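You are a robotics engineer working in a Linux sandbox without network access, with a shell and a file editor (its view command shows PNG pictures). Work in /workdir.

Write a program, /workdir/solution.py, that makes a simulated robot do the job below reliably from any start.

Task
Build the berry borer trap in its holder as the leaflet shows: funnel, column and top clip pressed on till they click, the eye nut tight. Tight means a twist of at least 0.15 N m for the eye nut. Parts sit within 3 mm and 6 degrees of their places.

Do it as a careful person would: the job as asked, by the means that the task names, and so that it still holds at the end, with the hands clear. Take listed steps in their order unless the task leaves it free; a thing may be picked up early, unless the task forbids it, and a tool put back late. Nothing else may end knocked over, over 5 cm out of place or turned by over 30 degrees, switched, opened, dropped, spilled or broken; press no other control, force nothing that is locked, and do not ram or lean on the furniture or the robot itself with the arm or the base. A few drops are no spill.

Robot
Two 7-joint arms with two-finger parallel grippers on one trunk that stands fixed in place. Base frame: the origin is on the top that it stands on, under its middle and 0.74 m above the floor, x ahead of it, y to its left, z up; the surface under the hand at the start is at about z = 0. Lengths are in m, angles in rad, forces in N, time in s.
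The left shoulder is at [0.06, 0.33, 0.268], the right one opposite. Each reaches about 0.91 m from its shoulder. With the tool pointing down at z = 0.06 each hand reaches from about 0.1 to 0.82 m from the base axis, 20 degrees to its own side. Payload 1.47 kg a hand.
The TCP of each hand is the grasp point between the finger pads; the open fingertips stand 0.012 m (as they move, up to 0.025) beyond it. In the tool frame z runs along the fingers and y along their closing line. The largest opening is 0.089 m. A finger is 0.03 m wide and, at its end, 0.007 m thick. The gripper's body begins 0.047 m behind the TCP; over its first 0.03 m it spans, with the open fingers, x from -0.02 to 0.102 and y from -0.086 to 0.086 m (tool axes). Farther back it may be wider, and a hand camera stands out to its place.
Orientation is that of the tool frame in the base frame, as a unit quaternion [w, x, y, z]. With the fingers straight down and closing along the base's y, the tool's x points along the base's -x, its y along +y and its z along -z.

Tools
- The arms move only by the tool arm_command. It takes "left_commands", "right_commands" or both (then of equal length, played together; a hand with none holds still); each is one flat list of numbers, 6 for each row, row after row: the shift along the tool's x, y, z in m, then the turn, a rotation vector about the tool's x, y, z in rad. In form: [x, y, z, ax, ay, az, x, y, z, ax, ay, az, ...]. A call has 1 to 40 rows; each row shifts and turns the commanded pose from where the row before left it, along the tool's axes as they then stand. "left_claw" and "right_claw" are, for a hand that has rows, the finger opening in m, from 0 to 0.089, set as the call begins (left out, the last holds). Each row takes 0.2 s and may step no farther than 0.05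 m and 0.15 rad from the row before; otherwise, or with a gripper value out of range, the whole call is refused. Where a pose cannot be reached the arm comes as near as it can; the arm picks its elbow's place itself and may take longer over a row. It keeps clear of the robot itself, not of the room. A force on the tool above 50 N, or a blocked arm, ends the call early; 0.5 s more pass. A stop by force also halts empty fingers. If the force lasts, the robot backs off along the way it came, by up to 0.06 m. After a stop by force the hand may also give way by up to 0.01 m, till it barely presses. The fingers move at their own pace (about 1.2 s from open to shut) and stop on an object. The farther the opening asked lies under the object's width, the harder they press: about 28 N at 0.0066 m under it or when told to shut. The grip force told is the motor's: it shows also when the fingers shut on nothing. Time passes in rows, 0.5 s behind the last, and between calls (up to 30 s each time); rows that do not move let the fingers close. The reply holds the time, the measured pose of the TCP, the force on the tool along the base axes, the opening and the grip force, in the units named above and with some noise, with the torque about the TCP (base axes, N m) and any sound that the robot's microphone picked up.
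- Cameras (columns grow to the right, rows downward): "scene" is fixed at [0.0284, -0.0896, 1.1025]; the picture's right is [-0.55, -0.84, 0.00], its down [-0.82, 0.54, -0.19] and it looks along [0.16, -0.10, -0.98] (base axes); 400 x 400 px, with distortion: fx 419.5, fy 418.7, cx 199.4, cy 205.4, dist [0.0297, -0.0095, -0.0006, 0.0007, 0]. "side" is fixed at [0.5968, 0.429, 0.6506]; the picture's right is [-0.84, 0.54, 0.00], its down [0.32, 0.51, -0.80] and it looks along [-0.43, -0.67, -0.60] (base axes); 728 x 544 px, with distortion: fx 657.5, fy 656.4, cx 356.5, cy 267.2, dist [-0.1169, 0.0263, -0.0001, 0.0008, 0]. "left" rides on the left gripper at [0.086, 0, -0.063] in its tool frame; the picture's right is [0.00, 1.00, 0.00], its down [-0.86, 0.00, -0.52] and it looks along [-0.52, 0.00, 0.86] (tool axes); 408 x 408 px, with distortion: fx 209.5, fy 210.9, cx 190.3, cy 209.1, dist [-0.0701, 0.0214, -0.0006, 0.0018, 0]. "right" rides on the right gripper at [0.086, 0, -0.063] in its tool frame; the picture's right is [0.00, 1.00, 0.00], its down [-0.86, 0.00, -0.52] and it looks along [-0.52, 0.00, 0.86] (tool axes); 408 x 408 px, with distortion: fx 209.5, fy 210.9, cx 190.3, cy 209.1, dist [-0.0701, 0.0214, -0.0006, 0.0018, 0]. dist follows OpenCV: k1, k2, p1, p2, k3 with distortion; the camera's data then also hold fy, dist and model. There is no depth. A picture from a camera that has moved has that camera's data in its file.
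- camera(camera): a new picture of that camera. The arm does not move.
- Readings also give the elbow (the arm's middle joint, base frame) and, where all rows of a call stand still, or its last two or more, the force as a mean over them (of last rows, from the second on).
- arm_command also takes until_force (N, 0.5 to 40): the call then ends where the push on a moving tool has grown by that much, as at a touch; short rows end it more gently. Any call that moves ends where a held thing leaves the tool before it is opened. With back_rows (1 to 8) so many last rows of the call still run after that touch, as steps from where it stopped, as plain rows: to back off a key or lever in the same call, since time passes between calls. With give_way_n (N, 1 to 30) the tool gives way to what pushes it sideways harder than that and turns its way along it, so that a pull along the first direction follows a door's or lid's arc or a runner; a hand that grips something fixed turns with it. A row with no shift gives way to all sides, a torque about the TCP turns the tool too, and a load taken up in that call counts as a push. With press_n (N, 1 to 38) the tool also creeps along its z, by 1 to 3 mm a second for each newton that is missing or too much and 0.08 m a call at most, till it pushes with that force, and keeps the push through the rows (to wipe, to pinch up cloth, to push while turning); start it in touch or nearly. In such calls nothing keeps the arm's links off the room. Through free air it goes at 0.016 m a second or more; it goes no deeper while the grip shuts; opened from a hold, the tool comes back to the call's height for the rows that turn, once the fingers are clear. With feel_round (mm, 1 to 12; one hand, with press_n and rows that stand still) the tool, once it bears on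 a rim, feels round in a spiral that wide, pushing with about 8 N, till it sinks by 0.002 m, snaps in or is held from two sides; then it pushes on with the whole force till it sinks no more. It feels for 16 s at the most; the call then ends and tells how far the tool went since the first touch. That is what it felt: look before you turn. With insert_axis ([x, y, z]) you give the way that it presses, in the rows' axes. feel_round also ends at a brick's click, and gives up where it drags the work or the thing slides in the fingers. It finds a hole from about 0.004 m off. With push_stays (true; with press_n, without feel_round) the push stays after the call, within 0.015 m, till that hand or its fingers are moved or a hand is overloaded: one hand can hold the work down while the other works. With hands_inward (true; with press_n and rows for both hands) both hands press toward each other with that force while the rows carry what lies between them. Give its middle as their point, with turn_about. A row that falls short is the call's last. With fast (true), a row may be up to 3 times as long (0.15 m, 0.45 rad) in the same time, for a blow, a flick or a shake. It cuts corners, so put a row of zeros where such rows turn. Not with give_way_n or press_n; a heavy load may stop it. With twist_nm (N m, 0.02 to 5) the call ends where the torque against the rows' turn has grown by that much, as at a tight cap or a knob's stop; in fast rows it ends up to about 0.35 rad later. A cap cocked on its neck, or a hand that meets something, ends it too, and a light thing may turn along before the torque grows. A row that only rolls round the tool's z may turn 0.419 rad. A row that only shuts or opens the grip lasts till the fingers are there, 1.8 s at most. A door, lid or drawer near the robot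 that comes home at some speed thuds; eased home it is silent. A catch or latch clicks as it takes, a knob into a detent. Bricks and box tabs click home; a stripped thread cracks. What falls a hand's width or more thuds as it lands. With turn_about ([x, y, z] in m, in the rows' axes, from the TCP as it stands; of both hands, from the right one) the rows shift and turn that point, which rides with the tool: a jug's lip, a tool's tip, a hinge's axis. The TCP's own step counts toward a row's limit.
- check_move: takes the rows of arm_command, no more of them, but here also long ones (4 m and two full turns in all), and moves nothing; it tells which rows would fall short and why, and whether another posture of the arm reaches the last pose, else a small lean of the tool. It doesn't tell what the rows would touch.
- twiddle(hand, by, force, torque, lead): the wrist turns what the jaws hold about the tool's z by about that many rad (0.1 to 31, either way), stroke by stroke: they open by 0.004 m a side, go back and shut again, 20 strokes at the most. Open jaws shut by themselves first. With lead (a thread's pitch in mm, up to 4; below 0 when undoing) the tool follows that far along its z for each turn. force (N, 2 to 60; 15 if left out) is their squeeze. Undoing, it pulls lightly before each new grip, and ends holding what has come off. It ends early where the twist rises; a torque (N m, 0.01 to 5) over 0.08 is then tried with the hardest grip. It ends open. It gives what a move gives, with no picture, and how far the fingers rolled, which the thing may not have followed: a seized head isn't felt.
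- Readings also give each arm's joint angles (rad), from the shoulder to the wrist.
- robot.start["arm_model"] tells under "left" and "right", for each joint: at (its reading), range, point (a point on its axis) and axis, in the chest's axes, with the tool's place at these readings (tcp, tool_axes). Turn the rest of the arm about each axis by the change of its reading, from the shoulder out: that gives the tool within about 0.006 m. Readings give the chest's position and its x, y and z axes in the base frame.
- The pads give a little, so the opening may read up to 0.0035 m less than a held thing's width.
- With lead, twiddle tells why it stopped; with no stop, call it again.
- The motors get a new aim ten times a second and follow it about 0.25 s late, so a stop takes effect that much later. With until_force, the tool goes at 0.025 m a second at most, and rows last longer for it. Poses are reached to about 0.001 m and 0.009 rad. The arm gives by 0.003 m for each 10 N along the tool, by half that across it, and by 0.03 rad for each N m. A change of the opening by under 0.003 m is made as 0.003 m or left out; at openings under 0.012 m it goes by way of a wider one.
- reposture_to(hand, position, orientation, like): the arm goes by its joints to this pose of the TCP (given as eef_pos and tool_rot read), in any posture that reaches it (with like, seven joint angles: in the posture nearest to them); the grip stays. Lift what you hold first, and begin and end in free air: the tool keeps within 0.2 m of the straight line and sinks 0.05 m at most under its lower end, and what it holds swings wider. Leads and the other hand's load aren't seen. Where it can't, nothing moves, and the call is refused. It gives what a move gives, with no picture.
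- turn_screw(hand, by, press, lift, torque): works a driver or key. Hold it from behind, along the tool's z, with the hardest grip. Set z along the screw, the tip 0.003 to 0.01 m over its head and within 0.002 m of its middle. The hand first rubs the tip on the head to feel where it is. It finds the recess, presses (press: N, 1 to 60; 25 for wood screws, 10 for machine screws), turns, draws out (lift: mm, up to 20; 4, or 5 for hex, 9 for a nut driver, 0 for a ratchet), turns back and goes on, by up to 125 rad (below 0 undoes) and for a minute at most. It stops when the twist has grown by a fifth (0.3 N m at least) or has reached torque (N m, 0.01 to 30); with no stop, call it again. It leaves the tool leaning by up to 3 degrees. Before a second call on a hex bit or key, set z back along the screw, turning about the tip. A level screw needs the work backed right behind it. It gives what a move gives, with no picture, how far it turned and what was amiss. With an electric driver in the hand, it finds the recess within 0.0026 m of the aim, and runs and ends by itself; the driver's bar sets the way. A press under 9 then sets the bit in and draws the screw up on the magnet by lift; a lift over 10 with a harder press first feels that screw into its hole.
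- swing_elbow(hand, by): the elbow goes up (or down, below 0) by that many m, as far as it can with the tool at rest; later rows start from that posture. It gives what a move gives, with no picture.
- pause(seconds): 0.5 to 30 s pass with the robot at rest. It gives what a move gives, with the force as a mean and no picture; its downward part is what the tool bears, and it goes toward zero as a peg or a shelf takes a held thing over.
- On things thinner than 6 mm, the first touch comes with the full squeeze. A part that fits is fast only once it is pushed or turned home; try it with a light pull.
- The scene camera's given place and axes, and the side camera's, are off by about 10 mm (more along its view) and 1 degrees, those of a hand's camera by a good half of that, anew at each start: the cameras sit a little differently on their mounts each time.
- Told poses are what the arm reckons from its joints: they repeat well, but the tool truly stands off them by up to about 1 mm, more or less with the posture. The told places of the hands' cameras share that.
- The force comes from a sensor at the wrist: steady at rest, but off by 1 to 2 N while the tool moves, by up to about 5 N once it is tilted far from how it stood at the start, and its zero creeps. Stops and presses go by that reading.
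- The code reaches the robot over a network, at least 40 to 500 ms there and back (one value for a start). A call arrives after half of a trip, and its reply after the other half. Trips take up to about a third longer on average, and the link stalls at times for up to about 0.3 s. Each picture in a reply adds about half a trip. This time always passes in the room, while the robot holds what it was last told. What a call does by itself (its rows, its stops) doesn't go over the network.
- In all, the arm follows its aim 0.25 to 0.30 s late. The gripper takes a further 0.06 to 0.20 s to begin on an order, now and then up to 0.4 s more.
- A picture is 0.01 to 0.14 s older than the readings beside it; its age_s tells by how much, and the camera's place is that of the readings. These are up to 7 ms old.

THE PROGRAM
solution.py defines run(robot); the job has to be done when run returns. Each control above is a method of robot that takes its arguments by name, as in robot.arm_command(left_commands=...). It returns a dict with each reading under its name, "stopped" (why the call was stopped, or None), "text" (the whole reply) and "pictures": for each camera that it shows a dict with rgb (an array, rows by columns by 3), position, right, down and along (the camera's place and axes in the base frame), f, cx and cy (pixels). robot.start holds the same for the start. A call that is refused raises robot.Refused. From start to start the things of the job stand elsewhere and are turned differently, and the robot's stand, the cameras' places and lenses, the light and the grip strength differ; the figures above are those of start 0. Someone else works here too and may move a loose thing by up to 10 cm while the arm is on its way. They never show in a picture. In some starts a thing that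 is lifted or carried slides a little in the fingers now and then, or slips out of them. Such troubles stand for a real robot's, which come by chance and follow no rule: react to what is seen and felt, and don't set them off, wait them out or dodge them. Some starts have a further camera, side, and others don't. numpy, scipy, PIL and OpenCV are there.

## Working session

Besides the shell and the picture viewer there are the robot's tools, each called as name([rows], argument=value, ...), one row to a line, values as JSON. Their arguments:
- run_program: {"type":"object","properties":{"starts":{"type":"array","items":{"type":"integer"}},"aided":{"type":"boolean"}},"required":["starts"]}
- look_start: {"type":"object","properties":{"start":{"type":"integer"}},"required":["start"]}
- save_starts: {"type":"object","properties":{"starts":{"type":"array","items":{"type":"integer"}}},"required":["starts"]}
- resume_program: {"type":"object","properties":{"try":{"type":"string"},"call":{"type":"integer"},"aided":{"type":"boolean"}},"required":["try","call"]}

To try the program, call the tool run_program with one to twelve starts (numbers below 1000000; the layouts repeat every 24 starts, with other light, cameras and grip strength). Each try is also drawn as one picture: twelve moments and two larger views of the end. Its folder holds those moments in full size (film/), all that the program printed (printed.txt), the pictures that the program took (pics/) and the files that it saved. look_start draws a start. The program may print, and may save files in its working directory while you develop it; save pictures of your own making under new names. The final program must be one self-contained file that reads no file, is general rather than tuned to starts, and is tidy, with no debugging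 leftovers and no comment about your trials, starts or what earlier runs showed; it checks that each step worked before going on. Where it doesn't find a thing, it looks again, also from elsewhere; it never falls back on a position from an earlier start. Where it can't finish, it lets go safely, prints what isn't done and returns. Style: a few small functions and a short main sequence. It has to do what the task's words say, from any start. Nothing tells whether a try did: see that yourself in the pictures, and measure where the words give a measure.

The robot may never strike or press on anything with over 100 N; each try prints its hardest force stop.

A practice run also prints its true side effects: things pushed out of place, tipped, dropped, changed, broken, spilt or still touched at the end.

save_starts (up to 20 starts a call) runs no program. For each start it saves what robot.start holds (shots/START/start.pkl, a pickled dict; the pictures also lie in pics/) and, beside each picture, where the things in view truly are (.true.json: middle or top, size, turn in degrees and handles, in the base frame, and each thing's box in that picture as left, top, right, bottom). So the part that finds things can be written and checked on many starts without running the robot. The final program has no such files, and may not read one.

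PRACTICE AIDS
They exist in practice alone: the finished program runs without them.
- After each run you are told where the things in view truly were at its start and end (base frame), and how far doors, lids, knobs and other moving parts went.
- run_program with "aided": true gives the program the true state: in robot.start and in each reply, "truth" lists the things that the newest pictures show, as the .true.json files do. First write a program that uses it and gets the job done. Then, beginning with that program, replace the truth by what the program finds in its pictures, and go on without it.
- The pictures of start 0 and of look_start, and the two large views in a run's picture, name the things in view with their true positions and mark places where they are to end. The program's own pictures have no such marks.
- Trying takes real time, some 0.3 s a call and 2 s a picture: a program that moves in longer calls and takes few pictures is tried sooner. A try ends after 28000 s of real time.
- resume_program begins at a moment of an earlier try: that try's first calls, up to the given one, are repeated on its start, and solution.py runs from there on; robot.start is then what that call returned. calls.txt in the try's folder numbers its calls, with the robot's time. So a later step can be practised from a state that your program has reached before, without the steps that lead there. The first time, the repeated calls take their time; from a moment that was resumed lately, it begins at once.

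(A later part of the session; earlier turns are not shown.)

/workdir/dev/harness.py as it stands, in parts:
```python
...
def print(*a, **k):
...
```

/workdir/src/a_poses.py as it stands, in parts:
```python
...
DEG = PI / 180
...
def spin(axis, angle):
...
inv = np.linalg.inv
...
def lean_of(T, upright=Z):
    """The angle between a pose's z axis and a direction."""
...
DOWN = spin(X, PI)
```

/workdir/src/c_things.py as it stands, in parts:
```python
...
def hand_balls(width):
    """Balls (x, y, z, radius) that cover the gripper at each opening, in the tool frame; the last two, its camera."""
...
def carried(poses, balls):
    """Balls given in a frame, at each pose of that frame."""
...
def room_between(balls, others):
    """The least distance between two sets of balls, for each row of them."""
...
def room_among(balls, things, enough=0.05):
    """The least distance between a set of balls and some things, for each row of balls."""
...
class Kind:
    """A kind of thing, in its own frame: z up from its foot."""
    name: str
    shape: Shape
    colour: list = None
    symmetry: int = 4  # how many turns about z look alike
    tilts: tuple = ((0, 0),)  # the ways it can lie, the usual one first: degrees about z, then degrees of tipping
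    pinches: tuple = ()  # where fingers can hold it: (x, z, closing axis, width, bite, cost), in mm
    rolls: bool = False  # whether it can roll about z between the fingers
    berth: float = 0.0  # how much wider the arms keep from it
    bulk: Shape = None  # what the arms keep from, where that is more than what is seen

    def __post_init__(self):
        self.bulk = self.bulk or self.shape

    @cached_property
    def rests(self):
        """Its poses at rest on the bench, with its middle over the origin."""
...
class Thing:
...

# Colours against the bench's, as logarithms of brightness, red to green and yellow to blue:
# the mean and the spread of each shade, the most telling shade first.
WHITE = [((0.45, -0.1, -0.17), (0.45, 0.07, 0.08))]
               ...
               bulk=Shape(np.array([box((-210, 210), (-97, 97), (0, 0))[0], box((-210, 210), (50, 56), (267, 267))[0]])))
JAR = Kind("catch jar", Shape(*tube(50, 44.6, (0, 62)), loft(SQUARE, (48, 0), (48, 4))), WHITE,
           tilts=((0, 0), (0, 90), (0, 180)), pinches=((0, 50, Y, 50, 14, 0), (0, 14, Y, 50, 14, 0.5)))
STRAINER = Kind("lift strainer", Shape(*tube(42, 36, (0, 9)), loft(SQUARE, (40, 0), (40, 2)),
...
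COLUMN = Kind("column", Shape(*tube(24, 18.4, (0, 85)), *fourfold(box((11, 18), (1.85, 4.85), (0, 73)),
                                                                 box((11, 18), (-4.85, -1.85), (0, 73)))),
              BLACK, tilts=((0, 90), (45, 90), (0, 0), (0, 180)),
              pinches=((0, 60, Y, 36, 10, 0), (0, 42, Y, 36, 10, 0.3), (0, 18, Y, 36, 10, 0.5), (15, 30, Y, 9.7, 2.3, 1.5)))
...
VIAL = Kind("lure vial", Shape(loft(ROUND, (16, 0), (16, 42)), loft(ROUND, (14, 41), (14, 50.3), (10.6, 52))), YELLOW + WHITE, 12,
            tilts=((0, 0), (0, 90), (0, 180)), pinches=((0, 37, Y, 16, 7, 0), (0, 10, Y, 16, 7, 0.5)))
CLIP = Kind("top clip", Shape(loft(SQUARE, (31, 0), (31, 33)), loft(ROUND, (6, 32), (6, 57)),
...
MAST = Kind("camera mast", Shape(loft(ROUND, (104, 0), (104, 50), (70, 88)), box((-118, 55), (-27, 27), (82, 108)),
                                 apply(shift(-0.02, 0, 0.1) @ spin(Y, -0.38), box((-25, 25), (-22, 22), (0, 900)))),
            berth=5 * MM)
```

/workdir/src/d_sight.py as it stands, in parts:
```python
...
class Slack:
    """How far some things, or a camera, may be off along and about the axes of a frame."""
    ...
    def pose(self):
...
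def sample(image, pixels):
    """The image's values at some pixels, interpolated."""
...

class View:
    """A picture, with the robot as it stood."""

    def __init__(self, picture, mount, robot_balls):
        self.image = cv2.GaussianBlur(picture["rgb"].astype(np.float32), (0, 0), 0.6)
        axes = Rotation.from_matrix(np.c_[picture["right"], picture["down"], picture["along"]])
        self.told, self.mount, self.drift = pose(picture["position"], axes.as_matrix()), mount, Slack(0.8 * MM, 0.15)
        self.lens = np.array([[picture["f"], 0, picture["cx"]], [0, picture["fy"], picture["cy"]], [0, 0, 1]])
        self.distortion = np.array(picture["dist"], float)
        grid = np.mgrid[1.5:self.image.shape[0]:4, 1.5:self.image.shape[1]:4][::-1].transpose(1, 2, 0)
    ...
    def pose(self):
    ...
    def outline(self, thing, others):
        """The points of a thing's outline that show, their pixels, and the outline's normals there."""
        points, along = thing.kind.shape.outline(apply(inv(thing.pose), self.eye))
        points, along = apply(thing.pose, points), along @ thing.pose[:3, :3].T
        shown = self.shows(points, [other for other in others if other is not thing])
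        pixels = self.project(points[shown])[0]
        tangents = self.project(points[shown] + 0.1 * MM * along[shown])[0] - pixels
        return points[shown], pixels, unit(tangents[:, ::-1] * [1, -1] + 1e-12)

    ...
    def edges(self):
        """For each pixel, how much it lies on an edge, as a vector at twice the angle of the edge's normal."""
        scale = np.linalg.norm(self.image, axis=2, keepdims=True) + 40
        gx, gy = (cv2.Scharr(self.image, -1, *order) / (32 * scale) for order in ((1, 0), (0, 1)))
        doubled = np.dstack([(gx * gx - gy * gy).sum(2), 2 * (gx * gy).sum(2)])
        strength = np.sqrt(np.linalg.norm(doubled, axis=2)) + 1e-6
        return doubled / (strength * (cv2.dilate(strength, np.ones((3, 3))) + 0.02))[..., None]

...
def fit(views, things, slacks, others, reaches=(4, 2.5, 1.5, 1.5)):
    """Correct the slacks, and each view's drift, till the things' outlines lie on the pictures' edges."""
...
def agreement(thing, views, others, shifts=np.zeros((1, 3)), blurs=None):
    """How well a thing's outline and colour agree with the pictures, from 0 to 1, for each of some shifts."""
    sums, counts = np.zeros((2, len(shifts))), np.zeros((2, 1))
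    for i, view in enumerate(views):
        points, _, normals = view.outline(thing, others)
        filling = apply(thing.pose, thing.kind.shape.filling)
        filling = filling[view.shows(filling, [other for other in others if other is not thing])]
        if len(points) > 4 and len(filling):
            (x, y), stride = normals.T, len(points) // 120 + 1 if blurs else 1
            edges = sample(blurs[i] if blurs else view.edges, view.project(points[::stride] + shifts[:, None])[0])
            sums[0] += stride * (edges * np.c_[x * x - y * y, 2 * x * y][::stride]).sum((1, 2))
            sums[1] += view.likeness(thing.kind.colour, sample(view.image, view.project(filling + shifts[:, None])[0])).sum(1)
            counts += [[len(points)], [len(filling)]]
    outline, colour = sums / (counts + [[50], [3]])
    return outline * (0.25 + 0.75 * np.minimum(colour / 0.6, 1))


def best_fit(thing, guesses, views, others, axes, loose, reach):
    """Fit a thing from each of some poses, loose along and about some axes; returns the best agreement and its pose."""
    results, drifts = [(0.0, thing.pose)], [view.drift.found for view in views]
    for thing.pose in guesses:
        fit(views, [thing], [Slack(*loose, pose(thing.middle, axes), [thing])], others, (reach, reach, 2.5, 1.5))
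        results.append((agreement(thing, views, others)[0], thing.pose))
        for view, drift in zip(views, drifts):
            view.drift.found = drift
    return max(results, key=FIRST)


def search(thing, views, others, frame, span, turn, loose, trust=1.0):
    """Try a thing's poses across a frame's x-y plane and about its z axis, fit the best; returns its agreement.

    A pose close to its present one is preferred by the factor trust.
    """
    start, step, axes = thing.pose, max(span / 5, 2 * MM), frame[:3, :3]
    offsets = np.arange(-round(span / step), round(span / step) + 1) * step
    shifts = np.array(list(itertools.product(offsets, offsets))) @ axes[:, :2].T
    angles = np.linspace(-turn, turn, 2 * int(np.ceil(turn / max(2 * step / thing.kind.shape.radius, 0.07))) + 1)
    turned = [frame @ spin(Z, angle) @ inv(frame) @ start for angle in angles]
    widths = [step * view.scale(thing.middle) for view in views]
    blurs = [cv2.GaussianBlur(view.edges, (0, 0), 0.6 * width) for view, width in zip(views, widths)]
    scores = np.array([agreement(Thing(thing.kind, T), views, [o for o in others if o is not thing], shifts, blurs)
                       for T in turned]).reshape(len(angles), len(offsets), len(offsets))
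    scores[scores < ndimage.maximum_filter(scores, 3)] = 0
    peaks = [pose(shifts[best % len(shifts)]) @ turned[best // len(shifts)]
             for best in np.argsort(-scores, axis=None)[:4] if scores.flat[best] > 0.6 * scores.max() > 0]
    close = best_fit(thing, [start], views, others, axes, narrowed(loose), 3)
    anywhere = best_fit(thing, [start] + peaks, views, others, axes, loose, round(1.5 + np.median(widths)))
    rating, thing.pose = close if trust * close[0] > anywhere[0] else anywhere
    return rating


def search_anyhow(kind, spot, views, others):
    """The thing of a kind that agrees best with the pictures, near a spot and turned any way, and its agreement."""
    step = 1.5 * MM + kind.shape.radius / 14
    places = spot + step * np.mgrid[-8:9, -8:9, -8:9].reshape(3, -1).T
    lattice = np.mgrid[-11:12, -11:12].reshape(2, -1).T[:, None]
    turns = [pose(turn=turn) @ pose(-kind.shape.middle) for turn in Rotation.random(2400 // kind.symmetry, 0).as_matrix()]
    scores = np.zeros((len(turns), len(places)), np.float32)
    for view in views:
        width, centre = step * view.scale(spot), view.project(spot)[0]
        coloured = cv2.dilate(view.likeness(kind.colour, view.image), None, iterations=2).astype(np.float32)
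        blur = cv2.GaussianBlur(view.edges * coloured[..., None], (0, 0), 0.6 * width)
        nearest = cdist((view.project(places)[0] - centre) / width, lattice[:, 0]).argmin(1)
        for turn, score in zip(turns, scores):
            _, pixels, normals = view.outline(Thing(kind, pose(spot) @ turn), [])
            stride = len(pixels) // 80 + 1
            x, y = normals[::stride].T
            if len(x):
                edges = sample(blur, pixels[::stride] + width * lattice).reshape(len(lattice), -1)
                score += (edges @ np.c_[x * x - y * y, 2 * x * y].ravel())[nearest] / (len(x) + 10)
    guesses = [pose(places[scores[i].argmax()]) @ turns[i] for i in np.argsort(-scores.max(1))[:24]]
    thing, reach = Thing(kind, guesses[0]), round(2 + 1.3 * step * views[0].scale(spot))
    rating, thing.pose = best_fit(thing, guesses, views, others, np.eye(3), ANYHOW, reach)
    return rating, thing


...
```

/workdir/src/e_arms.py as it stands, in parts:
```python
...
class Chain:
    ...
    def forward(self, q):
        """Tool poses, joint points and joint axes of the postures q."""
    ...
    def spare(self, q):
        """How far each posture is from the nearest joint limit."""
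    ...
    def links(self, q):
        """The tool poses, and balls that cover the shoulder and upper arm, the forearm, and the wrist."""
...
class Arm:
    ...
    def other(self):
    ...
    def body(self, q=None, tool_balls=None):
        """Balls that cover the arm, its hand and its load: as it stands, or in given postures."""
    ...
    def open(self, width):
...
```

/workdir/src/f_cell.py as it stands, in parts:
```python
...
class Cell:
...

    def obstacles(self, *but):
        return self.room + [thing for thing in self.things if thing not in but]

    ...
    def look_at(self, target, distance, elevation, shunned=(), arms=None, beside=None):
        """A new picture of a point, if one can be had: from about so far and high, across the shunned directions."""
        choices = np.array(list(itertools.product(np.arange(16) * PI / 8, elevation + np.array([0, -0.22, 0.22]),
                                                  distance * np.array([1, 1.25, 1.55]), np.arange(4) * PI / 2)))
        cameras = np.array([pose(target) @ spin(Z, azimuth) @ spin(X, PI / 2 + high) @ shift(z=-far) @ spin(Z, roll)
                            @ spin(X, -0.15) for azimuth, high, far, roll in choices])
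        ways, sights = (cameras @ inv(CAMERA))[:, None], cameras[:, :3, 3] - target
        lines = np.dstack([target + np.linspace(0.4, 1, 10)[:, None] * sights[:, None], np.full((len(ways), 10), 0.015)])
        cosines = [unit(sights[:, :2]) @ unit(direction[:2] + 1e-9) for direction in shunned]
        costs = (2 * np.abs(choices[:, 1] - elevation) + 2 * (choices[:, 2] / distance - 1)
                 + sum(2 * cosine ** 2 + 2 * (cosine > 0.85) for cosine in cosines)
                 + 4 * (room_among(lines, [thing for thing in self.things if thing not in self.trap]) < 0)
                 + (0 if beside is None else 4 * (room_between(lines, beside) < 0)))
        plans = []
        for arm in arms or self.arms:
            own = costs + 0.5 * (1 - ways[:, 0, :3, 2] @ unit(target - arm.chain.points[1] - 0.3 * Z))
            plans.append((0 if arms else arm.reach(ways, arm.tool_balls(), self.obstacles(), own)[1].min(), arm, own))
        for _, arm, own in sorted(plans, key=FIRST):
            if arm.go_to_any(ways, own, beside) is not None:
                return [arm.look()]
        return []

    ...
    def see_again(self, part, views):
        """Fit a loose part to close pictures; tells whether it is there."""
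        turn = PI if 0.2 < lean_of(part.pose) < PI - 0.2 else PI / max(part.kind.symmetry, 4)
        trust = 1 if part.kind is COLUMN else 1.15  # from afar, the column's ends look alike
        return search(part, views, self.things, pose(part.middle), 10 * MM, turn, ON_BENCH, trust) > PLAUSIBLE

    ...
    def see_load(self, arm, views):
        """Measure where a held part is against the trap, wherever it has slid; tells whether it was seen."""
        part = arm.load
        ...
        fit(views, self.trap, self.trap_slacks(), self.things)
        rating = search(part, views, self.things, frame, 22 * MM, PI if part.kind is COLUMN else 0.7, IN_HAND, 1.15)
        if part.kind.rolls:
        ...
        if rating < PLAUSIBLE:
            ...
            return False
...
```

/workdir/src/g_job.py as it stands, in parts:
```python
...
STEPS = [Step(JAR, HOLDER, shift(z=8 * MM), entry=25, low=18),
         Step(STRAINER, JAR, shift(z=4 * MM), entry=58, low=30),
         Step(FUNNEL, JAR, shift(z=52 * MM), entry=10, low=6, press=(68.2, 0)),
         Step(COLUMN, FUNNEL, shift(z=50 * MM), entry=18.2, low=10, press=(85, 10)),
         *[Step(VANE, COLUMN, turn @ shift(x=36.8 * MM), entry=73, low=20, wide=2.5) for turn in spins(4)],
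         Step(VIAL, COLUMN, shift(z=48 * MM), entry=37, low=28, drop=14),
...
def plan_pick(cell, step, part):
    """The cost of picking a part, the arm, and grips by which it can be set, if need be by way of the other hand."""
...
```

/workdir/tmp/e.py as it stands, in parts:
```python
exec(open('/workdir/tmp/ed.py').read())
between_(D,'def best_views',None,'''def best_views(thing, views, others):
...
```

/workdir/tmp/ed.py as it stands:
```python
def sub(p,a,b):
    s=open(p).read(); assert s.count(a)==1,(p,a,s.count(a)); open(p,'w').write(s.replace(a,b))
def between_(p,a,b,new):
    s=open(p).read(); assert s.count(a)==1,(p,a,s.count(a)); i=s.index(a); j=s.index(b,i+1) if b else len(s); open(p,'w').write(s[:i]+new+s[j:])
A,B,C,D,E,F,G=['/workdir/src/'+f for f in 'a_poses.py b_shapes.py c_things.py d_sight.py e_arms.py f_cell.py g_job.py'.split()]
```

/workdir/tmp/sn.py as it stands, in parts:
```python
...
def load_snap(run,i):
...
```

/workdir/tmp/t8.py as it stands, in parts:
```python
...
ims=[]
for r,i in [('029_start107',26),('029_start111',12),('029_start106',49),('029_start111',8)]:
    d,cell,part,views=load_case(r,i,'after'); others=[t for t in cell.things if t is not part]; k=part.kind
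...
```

```bash
cd /workdir; export OMP_NUM_THREADS=1 OPENBLAS_NUM_THREADS=1; cp -r src old/src_030; cat > tmp/e1.py <<'E'
exec(open('/workdir/tmp/ed.py').read())
sub(C,'''    berth: float = 0.0  #''','''    reversible: bool = False  # whether it looks much the same end for end
    berth: float = 0.0  #''')
sub(C,'''(48, 4))), WHITE,
''','''(48, 4))), WHITE, reversible=True,
''')
sub(C,'''BLACK, tilts=((0, 90), (45, 90), (0, 0), (0, 180)),''','''BLACK, tilts=((0, 90), (45, 90), (0, 0), (0, 180)), reversible=True,''')
sub(C,'''            tilts=((0, 0), (0, 90), (0, 180)), pinches=((0, 37''','''            reversible=True, tilts=((0, 0), (0, 90), (0, 180)), pinches=((0, 37''')
sub(D,'''class View:
''','''def doubled(normals):
    """Unit vectors at twice the angle, so that opposite normals count alike."""
    x, y = normals.T
    return np.c_[x * x - y * y, 2 * x * y]


class View:
''')
sub(D,'''        doubled = np.dstack([(gx * gx - gy * gy).sum(2), 2 * (gx * gy).sum(2)])
        strength = np.sqrt(np.linalg.norm(doubled, axis=2)) + 1e-6
        return doubled /''','''        vectors = np.dstack([(gx * gx - gy * gy).sum(2), 2 * (gx * gy).sum(2)])
        strength = np.sqrt(np.linalg.norm(vectors, axis=2)) + 1e-6
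        return vectors /''')
sub(D,'''            (x, y), stride = normals.T, len(points) // 120 + 1 if blurs else 1
''','''            stride = len(points) // 120 + 1 if blurs else 1
''')
sub(D,"(edges * np.c_[x * x - y * y, 2 * x * y][::stride])","(edges * doubled(normals[::stride]))")
sub(D,'''            x, y = normals[::stride].T
            if len(x):
                edges = sample(blur, pixels[::stride] + width * lattice).reshape(len(lattice), -1)
                score += (edges @ np.c_[x * x - y * y, 2 * x * y].ravel())[nearest] / (len(x) + 10)
''','''            if len(pixels):
                edges = sample(blur, pixels[::stride] + width * lattice).reshape(len(lattice), -1)
                score += (edges @ doubled(normals[::stride]).ravel())[nearest] / (len(pixels) / stride + 10)
''')
sub(D,'''def best_fit(''','''def right_way_round(thing, views, others):
    """A thing's pose, turned end for end if clearly more of its outline then lies on edges."""
    middle = pose(thing.kind.shape.middle)
    poses, support = [thing.pose, thing.pose @ middle @ DOWN @ inv(middle)], [8, 0]
    for view, i in itertools.product(views, (0, 1)):
        _, pixels, normals = view.outline(Thing(thing.kind, poses[i]), besides(thing, others))
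        if len(pixels):
            support[i] += (sample(view.edges, pixels) * doubled(normals)).sum() - 0.3 * len(pixels)
    return poses[np.argmax(support)]


def best_fit(''')
sub(D,'''        fit(views, [thing], [Slack(*loose, pose(thing.middle, axes), [thing])], others, (reach, reach, 2.5, 1.5))
''','''        fit(views, [thing], [Slack(*loose, pose(thing.middle, axes), [thing])], others, (reach, reach, 2.5, 1.5))
        if thing.kind.reversible:
            thing.pose = right_way_round(thing, views, others)
''')
s=open(D).read()
s=s.replace("[other for other in others if other is not thing]","besides(thing, others)").replace("[o for o in others if o is not thing]","besides(thing, others)")
open(D,'w').write(s)
sub(C,'''# Colours against''','''def besides(thing, things):
    return [other for other in things if other is not thing]


# Colours against''')
sub(F,'''        trust = 1 if part.kind is COLUMN else 1.15  # from afar, the column's ends look alike
''','')
sub(F,"ON_BENCH, trust)","ON_BENCH, 1.15)")
sub(F,"PI if part.kind is COLUMN else 0.7,","0.7,")
sub(F,"room_among(lines, [thing for thing in self.things if thing not in self.trap])","room_among(lines, self.things)")
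sub(F,'''    def obstacles(self, *but):
        return self.room + [thing for thing in self.things if thing not in but]''','''    def obstacles(self, but=None):
        return self.room + besides(but, self.things)''')
E
python3 tmp/e1.py; grep -n "obstacles(" src/*.py | grep -v "obstacles()\|obstacles(part)\|obstacles(self.load)"; cat tmp/redo.py; cat tmp/t1.py | head -80
```

```text
src/f_cell.py:26:    def obstacles(self, but=None):
# redo.py RUN... : refit recorded cases with the present code
exec(open('/workdir/tmp/sn.py').read())
def delta(A,B,k): return np.r_[(apply(B,k.shape.middle)-apply(A,k.shape.middle))@A[:3,:3]/MM,turn_of(inv(A)@B)/DEG].round(1)
kinds=sys.argv[1].split(',')
for run in sys.argv[2:]:
  for f in sorted(glob.glob(f'runs/{run}*/case*.pkl')):
    i=int(f[-7:-4]); r=f.split('/')[1]; d=pickle.load(open(f,'rb'))
    if d['kind'] not in kinds: continue
    d,cell,part,views=load_case(r,i,'before'); P=part.pose.copy(); old=d['after']['every'][d['after']['extra'][0]][1]
    ok=cell.see_again(part,views) if d['kind']=='again' else cell.see_load(cell.carrier(part),views)
    a,b=delta(P,old,part.kind),delta(P,part.pose,part.kind)
    if (np.abs(a-b)>[1,1,1,2,2,2]).any() or ok!=d['result']: print(r[4:],i,d['who'].split('set_part>')[-1][:18],part.name,len(views),d['result'],ok,a,b)
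exec(open('/workdir/tmp/base2.py').read()); exec(open('/workdir/dev/mock.py').read())
_pp=plan_pick
def plan_pick(cell,step,part):
    r=_pp(cell,step,part)
    if sys._getframe(1).f_code.co_name=='clear_holder': LOG.append(f"<{part.name[-4:]} {r[0]:.1f}>")
    return r
if __name__=='__main__':
  for n in sys.argv[1:]: mock_run(int(n))
```

```bash
cd /workdir; export OMP_NUM_THREADS=1 OPENBLAS_NUM_THREADS=1; (python3 tmp/redo.py again,load 030 > /tmp/r1.txt &  python3 tmp/redo.py again,load 029 > /tmp/r2.txt; wait); cat /tmp/r1.txt /tmp/r2.txt | cut -c1-200; cat dev/mock.py
```

```text
start114 3 pick catch jar 1 False False [ 5.9 -3.6  0.  -0.1 -0.1 45.2] [   8.1   -0.9    0.  -167.9   64.5    0.1]
start114 6 pick catch jar 1 True True [ 0.  -0.2  0.  -0.2 -0.1 -0.1] [  0.   -0.2   0.  179.8  -0.1   0.1]
start114 10 pick catch jar 1 True True [-0.2 -0.  -0.  -0.1  0.   0.1] [ -0.2  -0.   -0.  179.9   0.1  -0. ]
start114 11 present>hand_over catch jar 2 True True [ 0.9 -0.2  0.4  0.  -0.2  0.3] [   0.9   -0.1    0.2 -179.7   -0.2   -0.3]
start114 12 present catch jar 2 True True [-0.1 -0.1 -2.   0.2  0.3 -0.5] [  -0.1   -0.1   -2.1 -179.8    0.7    0.5]
start104 51 present eye nut 2 True True [ 2.3 -0.   1.8 -0.6  7.  -8.2] [ 0.5 -0.2  1.8  0.1 -0.8 -0.1]
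start106 14 pick column 1 True True [ 1.7 -0.   0.8 -0.  -2.8 -0. ] [  1.6  -0.    0.8  -4.4  -0.  179.8]
start108 21 present vane 2 True True [ 0.7 -0.  -1.6  0.2  0.   0.1] [ 0.7 -0.2  0.3  0.2 -0.1  0.3]
start110 48 present eye nut 2 True True [-0.3  0.2  1.1 -0.2  0.4 -0.1] [ -0.4   0.1   1.   -0.1   0.6 -32.5]
start5 57 present eye nut 3 True True [ 0.4  0.1  0.7 -0.2  0.4 -0.1] [ 0.4 -0.   0.7 -0.1  0.5 -4.1]
start6 2 pick catch jar 1 True True [ 0.6  0.6 -0.   0.  -0.   0.1] [  0.6   0.6  -0.  180.    0.2   0. ]
start6 4 present catch jar 2 True True [ 0.2 -0.  -1.  -0.2  0.3  0.7] [  0.2  -0.   -1.  179.9   1.1  -0.4]
# kinematic stand-in for the robot, with an oracle for sight (offline only)
class Refused(Exception): pass
class Mock:
    Refused=Refused
    def __init__(s,n):
        s.start=pickle.load(open(f'/workdir/shots/{n}/start.pkl','rb')); s.n=n
        s.ch={h:Chain(s.start,h) for h in('left','right')}; s.q={h:np.array(s.start[h+'_joint angles']) for h in s.ch}
        s.w={h:0.0888 for h in s.ch}; s.cmd={h:s.T(h) for h in s.ch}; s.calls=0; s.clock=0; s.pics=0; s.next_width=0; s.floor=None; s.reps=0
    def T(s,h): return s.ch[h].forward(s.q[h][None])[0][0]
    def reply(s,stopped=None,text=''):
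        r=dict(stopped=stopped,text=text,clock=s.clock,pictures={}); s.calls+=1
        for h in s.ch:
            T=s.T(h); r.update({h+'_eef_pos':T[:3,3].tolist(),h+'_tool_rot':np.roll(Rotation.from_matrix(T[:3,:3]).as_quat(),1).tolist(),h+'_width':s.w[h],h+'_joint angles':s.q[h].tolist(),h+'_force':[0,0,0],h+'_wrist_torque':[0,0,0],h+'_finger_force':0})
        return r
    def arm_command(s,**k):
        text=''; stopped=None
        for h in s.ch:
            if h+'_claw' in k: s.w[h]=k[h+'_claw'] or s.next_width; s.clock+=0.4
            rows=np.reshape(k.get(h+'_commands',[]),(-1,6)); assert len(rows)<=40
            P=pose(k.get('turn_about',(0,0,0)))
            for row in rows:
                assert np.linalg.norm(row[:3])<=0.05 and np.linalg.norm(row[3:])<=(0.419 if not row[3:5].any() else 0.15),row
                s.cmd[h]=s.cmd[h]@P@pose(row[:3],row[3:])@inv(P); s.q[h]=np.clip(s.ch[h].solve(s.cmd[h][None],s.q[h][None],3)[0][0],s.ch[h].low,s.ch[h].high); s.clock+=0.2
        s.clock+=0.8
        if k.get('until_force',0)>20 or k.get('press_n',0)>20: text='heard: snap'
        if 'twist_nm' in k:
            s.strokes=getattr(s,'strokes',0)+1
            if s.strokes>3: stopped='torque'
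        return s.reply(stopped,text)
    def reposture_to(s,hand,position,orientation,like):
        s.clock+=1+np.abs(s.q[hand]-like).max()/0.9; s.reps+=1
        s.q[hand]=np.array(like); s.cmd[hand]=s.T(hand); return s.reply()
    def camera(s,camera):
        s.pics+=1; T=s.T(camera)@CAMERA
        return dict(pictures={camera:T},stopped=None,text='')
class View:
    def __init__(s,T,mount,balls): s.pose=T; s.eye=T[:3,3]
def fit(*a,**k): pass
_travel=Arm.go_to_any
def snapshot(cell):
    every=list({id(t):t for t in cell.things+cell.room+cell.trap}.values()); ix=lambda ts:[every.index(t) for t in ts]
    return dict(every=[(t.name,t.pose.copy()) for t in every],things=ix(cell.things),room=ix(cell.room),trap=ix(cell.trap),slots=cell.slots,state={k:v for k,v in cell.state.items() if k!='pictures'},
                arms=[dict(load=every.index(a.load) if a.load else None,hold=a.hold,aim=a.aim) for a in cell.arms])
def _t(s,ways,costs=0.0,beside=None,tool_balls=None):
    t=time.time(); sn=snapshot(s.cell); r=_travel(s,ways,costs,beside,tool_balls); who=sys._getframe(1).f_code.co_name
    if (r is None and who!='present') or time.time()-t>6:
        LOG.append(f"[{'slow' if r is not None else 'FAIL'} {who} {time.time()-t:.0f}]")
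        pickle.dump(dict(sn,hand=s.hand,args=(ways,costs,beside,tool_balls),n=s.cell.robot.n,who=who),open(f'/tmp/fails/{s.cell.robot.n:02d}_{len(LOG):02d}.pkl','wb'))
    return r
Arm.go_to_any=_t
def load_fail(f):
    s=pickle.load(open(f,'rb')); K={v.name:v for v in KINDS}; m=Mock(s['n']); m.start=s['state']
    for h in m.ch: m.q[h]=np.array(s['state'][h+'_joint angles']); m.w[h]=s['state'][h+'_width']; m.cmd[h]=m.T(h)
    cell=Cell(m); every=[Thing(K[n],T.copy()) for n,T in s['every']]; cell.things,cell.room,cell.trap=([every[i] for i in s[k]] for k in('things','room','trap'))
    for a,x in zip(cell.arms,s['arms']): a.load,a.hold,a.aim=None if x['load'] is None else every[x['load']],x['hold'],x['aim']
    return s,cell,cell.arms[s['hand']=='right']
def search(t,*a,**k): return agreement(t)[0] if t.kind is ROW else 0.5
def agreement(t,*a,**k): return [0.5-np.linalg.norm(t.middle-[x for x in TRUTH if x.kind is t.kind][0].middle)]
def best_views(t,v,o): return v*2
def find_on_bench(kind,views,others,rests): return 0.5,[t for t in TRUTH if t.kind is kind][0]
_grasp=grasp
def grasp(arm,part,grip):
    goal=part.pose@grip['tool']; arm.cell.robot.next_width=grip['width']; _grasp(arm,part,grip); arm.cell.robot.next_width=0
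    LOG.append(f"{part.name[-4:]}:{arm.hand[0]}{lean_of(goal,-Z)/DEG:.0f}/{lean_of(inv(part.pose)@goal,-Z)/DEG:.0f}"+(f"c{grip['cost']:.1f}" if grip['cost']>0 else ''))
def holder_of(th):
    # a free place in the middle, as the truth does not list the holder
    best=[]
    for x in np.arange(0.22,0.52,0.01):
        for y in np.arange(-0.25,0.02,0.01):
            best.append((min(room_among(np.array([[x,y,0.02,0.0]]),th,0.2),0.1)-0.1*np.hypot(x-0.3,y+0.13),x,y))
    _,x,y=max(best); return Thing(HOLDER,shift(x,y)@pose(turn=[t for t in th if t.kind is LEAFLET][0].pose[:3,:3]))
def mock_run(n,alter=None):
    global TRUTH,LOG
    TRUTH=shot_truth(n); LOG=[]; TRUTH.append(Thing(HOLDER,pickle.load(open('/workdir/dev/holders.pkl','rb'))[n%24][0])); TRUTH.append(Thing(ROW,[t for t in TRUTH if t.kind is RACK][0].pose@shift(y=0.018)))
    if alter: alter(TRUTH)
    m=Mock(n); t=time.time(); run(m); print(n,'calls',m.calls,'reps',m.reps,'pics',m.pics,'sim',round(m.clock),'cpu',round(time.time()-t),' '.join(LOG),flush=True)
```

```bash
cd /workdir; export OMP_NUM_THREADS=1 OPENBLAS_NUM_THREADS=1; cat > tmp/dropbench.py <<'E'
exec(open('/workdir/tmp/sn.py').read())
RUNS=['029_start103','029_start104','029_start105','029_start108','029_start109','029_start110','029_start111','029_start112','029_start5','030_start115','030_start116']
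def scene(seed):
    rng=np.random.default_rng(seed); i=[0,1,2,3,4,6,8,9,10,11][seed%10]
    cell,parts=load_snap(RUNS[rng.integers(len(RUNS))],i); step=STEPS[i]
    parts=sorted(parts,key=lambda p:[s.kind for s in STEPS].index(p.kind)); part=next(p for p in parts if p.kind is step.kind and p not in cell.trap)
    for a in cell.arms: a.failures=[]
    kind=part.kind; obst=cell.obstacles(part)[1:]; bases=np.vstack([a.chain.base for a in cell.arms])
    pts=np.c_[kind.shape.edges[0],np.zeros(len(kind.shape.edges[0]))][::3]
    def room(T): b=carried(T,pts); return min([room_among(b,[o],0.05)+o.kind.berth for o in obst]+[room_between(b,bases)])
    while True:
        s=rng.random(); p=(s*part.middle+(1-s)*cell.trap[0].middle+rng.normal(size=3)*0.12)*[1,1,0]
        if p[0]<-0.05: continue
        rest=spin(Z,rng.uniform(0,7))@kind.rests[rng.integers(len(kind.rests))]
        if room(pose(p)@rest)<0: continue
        d=rng.normal(size=3)*[1,1,0]*0.08  # it rolls on till it meets something
        n=int(np.linalg.norm(d)/0.002)+1
        for k in range(n):
            if room(pose(p+d/n)@rest)<0: break
            p=p+d/n
        part.pose=pose(p)@rest
        b=carried(part.pose,pts); near=min([(room_among(b,[o],0.2)+o.kind.berth,o.name) for o in obst]+[(room_between(b,bases),'base')])
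        return cell,step,part,near
if __name__=='__main__' and sys.argv[0].endswith('dropbench.py'):
    bad=0;seeds=eval(sys.argv[1])
    for seed in seeds:
        cell,step,part,near=scene(seed); t=time.time()
        c,arm,grips=plan_pick(cell,step,part)
        if not len(grips):
            bad+=1; c2,_,g2=plan_pick(cell,None,part)
            print(seed,part.name,'lean',round(lean_of(part.pose)/DEG),(part.middle*1000).round(),near[1],round(float(near[0])*1000),'| any grip:',len(g2)>0,flush=True)
    print('bad',bad,'of',len(seeds))
E
(python3 tmp/dropbench.py "range(0,150)" > /tmp/r1.txt &  python3 tmp/dropbench.py "range(150,300)" > /tmp/r2.txt; wait); cat /tmp/r1.txt /tmp/r2.txt | sort -k2,3 | cut -c1-200
```

```text
bad 28 of 150
bad 30 of 150
70 catch jar lean 90 [ 454. -156.   25.] leaflet 0 | any grip: False
143 column lean 90 [ 453. -253.   17.] top clip 38 | any grip: False
263 column lean 90 [454. -44.  17.] leaflet 10 | any grip: False
63 column lean 0 [ 198. -271.   42.] holder 1 | any grip: False
109 eye nut lean 110 [ 188. -197.    8.] holder 11 | any grip: False
129 eye nut lean 0 [ 168. -144.   19.] holder 33 | any grip: True
139 eye nut lean 110 [458.  91.   8.] leaflet 1 | any grip: False
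159 eye nut lean 0 [ 399. -111.   19.] holder 12 | any grip: False
229 eye nut lean 0 [87. -8. 19.] camera mast 25 | any grip: False
239 eye nut lean 0 [305. 105.  19.] leaflet 0 | any grip: False
259 eye nut lean 0 [ 271. -128.   19.] holder 0 | any grip: False
269 eye nut lean 110 [ 512. -268.    8.] leaflet 0 | any grip: False
59 eye nut lean 0 [606.  -7.  19.] leaflet 6 | any grip: False
79 eye nut lean 0 [ 304. -199.   19.] holder 1 | any grip: False
156 lure vial lean 0 [ 215. -297.   26.] holder 11 | any grip: True
108 rain roof lean 180 [ 390. -396.   16.] rack 76 | any grip: False
118 rain roof lean 180 [ 324. -616.   16.] catch jar 200 | any grip: False
128 rain roof lean 152 [ 199. -338.   21.] holder 1 | any grip: False
138 rain roof lean 152 [  82. -662.   21.] rack 170 | any grip: False
148 rain roof lean 152 [ 593. -404.   21.] rack 102 | any grip: False
158 rain roof lean 180 [ 265. -506.   16.] base 137 | any grip: False
168 rain roof lean 180 [ 178. -389.   16.] base 1 | any grip: False
178 rain roof lean 152 [-143. -614.   21.] catch jar 200 | any grip: False
18 rain roof lean 152 [ 457. -425.   21.] rack 20 | any grip: False
198 rain roof lean 180 [ 500. -607.   16.] wall 172 | any grip: False
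208 rain roof lean 180 [ 295. -374.   16.] holder 77 | any grip: False
238 rain roof lean 152 [ 646. -551.   21.] leaflet 55 | any grip: False
248 rain roof lean 152 [200. -74.  21.] eye nut 23 | any grip: False
258 rain roof lean 152 [ 486. -583.   21.] rack 73 | any grip: False
268 rain roof lean 180 [ 274. -516.   16.] rack 0 | any grip: False
278 rain roof lean 180 [ 378. -364.   16.] rack 0 | any grip: False
28 rain roof lean 180 [ 245. -765.   16.] catch jar 200 | any grip: False
298 rain roof lean 152 [ 625. -550.   21.] wall 30 | any grip: False
38 rain roof lean 152 [ 433. -167.   21.] holder 29 | any grip: False
48 rain roof lean 152 [ 365. -210.   21.] holder 1 | any grip: False
68 rain roof lean 152 [ 583. -469.   21.] leaflet 1 | any grip: False
78 rain roof lean 152 [ 314. -704.   21.] rack 145 | any grip: False
98 rain roof lean 180 [ 572. -417.   16.] rack 8 | any grip: False
147 top clip lean 90 [ 228. -242.   23.] rack 0 | any grip: False
267 top clip lean 112 [ 353. -174.   17.] holder 7 | any grip: False
27 top clip lean 112 [375. -69.  17.] holder 1 | any grip: False
115 vane lean 90 [ -37. -281.    2.] base 0 | any grip: False
125 vane lean 90 [ 107. -140.    2.] top clip 0 | any grip: False
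134 vane lean 90 [ 158. -330.    2.] base 1 | any grip: False
165 vane lean 90 [ 179. -176.    2.] holder 1 | any grip: False
195 vane lean 90 [ 606. -499.    2.] leaflet 1 | any grip: False
204 vane lean 90 [ 147. -302.    2.] base 1 | any grip: False
205 vane lean 90 [ 77. -58.   2.] camera mast 1 | any grip: False
215 vane lean 90 [ 369. -258.    2.] holder 1 | any grip: False
254 vane lean 90 [ 250. -312.    2.] holder 26 | any grip: False
274 vane lean 90 [ 234. -316.    2.] holder 5 | any grip: False
284 vane lean 90 [  18. -247.    2.] base 1 | any grip: False
295 vane lean 90 [ 390. -115.    2.] holder 0 | any grip: False
44 vane lean 90 [ 203. -278.    2.] holder 5 | any grip: False
45 vane lean 90 [ 150. -236.    2.] base 33 | any grip: False
74 vane lean 90 [ 174. -187.    2.] holder 13 | any grip: False
75 vane lean 90 [ 376. -190.    2.] holder 0 | any grip: False
94 vane lean 90 [ 331. -157.    2.] rack 0 | any grip: False
```

```bash
cd /workdir; export OMP_NUM_THREADS=1 OPENBLAS_NUM_THREADS=1; cat > tmp/legs2.py <<'E'
exec(open('/workdir/tmp/sn.py').read())
rows=[];tags=[]
for f in sorted(glob.glob('/workdir/runs/02[69]*/legs.txt')+glob.glob('/workdir/runs/030*/legs.txt')):
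    run=f.split('/')[3]; cell,_=load_snap(run,0)
    for l in open(f):
        d=json.loads(l); arm=cell.arms[d['hand']=='right']; a=np.array(d[d['hand']]); b=np.array(d['like']); o=np.array(d[arm.other.hand])
        q=np.linspace(a,b,40); T,p,_=arm.chain.forward(q); path=T[:,:3,3]; line=np.linspace(path[0],path[-1],40)
        _,up,fo,wr=arm.chain.links(q); hb=carried(T,hand_balls(0.089)); ob=arm.other.body(o[None],hand_balls(0.089))[0]
        own=np.concatenate([up[:,2:],fo,wr,hb],1)
        mast=[t for t in cell.things if t.kind is MAST]
        rows.append([ 'refused' in d, np.linalg.norm(path-line,axis=1).max(), min(path[0,2],path[-1,2])-path[:,2].min(), room_between(own,ob).min(), room_between(own[-1:],ob).min(), room_between(own[:1],ob).min(),
           room_between(hb,arm.chain.base).min(), room_between(np.concatenate([wr,hb],1),up).min(), room_between(hb,fo[:,:3]).min(), room_among(own,mast,0.2).min(), arm.chain.spare(b), np.abs(a-b).max(), hb[...,2].min(), b[5],b[4],b[3]])
        tags.append(run[-3:])
R=np.array(rows,float); names='ref astray sink other otherEnd otherStart base upper fore mast spare dq minz q6 q5 q4'.split(); ref=R[:,0]>0
pickle.dump((R,tags),open('/tmp/legs.pkl','wb'))
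for i,n in enumerate(names[1:],1): print(f'{n:10s} ok',np.percentile(R[~ref,i],[0,1,10,50,90,99,100]).round(3),' ref',np.percentile(R[ref,i],[0,10,25,50,75,90,100]).round(3))
import collections; print(collections.Counter(np.array(tags)[ref].tolist()))
E
python3 tmp/legs2.py; grep REFUSED runs/029_start112/trace.txt | cut -c1-90 | uniq -c | sort -rn | head -5
```

```text
astray     ok [0.    0.    0.001 0.019 0.107 0.168 0.32 ]  ref [0.    0.005 0.012 0.024 0.056 0.121 0.256]
sink       ok [0.    0.    0.    0.    0.    0.027 0.04 ]  ref [0.    0.    0.    0.    0.    0.    0.036]
other      ok [-0.021 -0.004  0.018  0.082  0.353  0.441  0.493]  ref [-0.009  0.03   0.045  0.058  0.076  0.152  0.386]
otherEnd   ok [-0.013  0.003  0.031  0.16   0.394  0.475  0.499]  ref [-0.007  0.032  0.047  0.06   0.092  0.195  0.386]
otherStart ok [-0.014  0.005  0.03   0.162  0.392  0.479  0.523]  ref [0.016 0.054 0.062 0.064 0.113 0.247 0.478]
base       ok [-0.004  0.033  0.11   0.22   0.354  0.484  0.612]  ref [0.008 0.138 0.167 0.22  0.261 0.33  0.564]
upper      ok [-0.002  0.019  0.076  0.15   0.196  0.248  0.279]  ref [0.006 0.081 0.099 0.141 0.169 0.186 0.28 ]
fore       ok [-0.016  0.043  0.099  0.129  0.164  0.178  0.18 ]  ref [-0.016  0.027  0.051  0.085  0.125  0.145  0.175]
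mast       ok [-0.011  0.023  0.081  0.149  0.198  0.2    0.2  ]  ref [-0.008  0.086  0.116  0.138  0.153  0.165  0.2  ]
spare      ok [0.074 0.242 0.384 0.803 1.214 1.527 1.605]  ref [0.122 0.372 0.638 0.929 1.058 1.188 1.597]
dq         ok [0.003 0.024 0.184 1.071 2.739 4.231 4.908]  ref [0.061 0.384 0.497 0.818 1.36  2.204 3.305]
minz       ok [0.022 0.04  0.089 0.172 0.328 0.391 0.666]  ref [0.038 0.101 0.188 0.341 0.376 0.482 0.616]
q6         ok [-1.507 -0.9    0.611  1.312  1.698  2.079  2.542]  ref [-1.238 -0.526  0.875  1.512  1.691  1.919  2.442]
q5         ok [-2.811 -1.956 -0.264  0.002  1.029  1.953  2.98 ]  ref [-2.322 -0.917 -0.266 -0.    -0.     0.244  1.999]
q4         ok [0.46  1.014 1.724 2.236 2.735 2.888 3.023]  ref [0.07  1.642 1.917 2.23  2.407 2.671 2.959]
Counter({'112': 338, 'rt2': 56, 'rt8': 45, '110': 33, '116': 22, '104': 19, 'rt0': 17, '111': 17, '106': 10, 'rt5': 9, 'rt6': 8, '105': 2, '109': 2, '113': 1, '114': 1})
    338    REFUSED reposture_to right present>hand_over>go_to_any>make_room>retire>go it found no 
```

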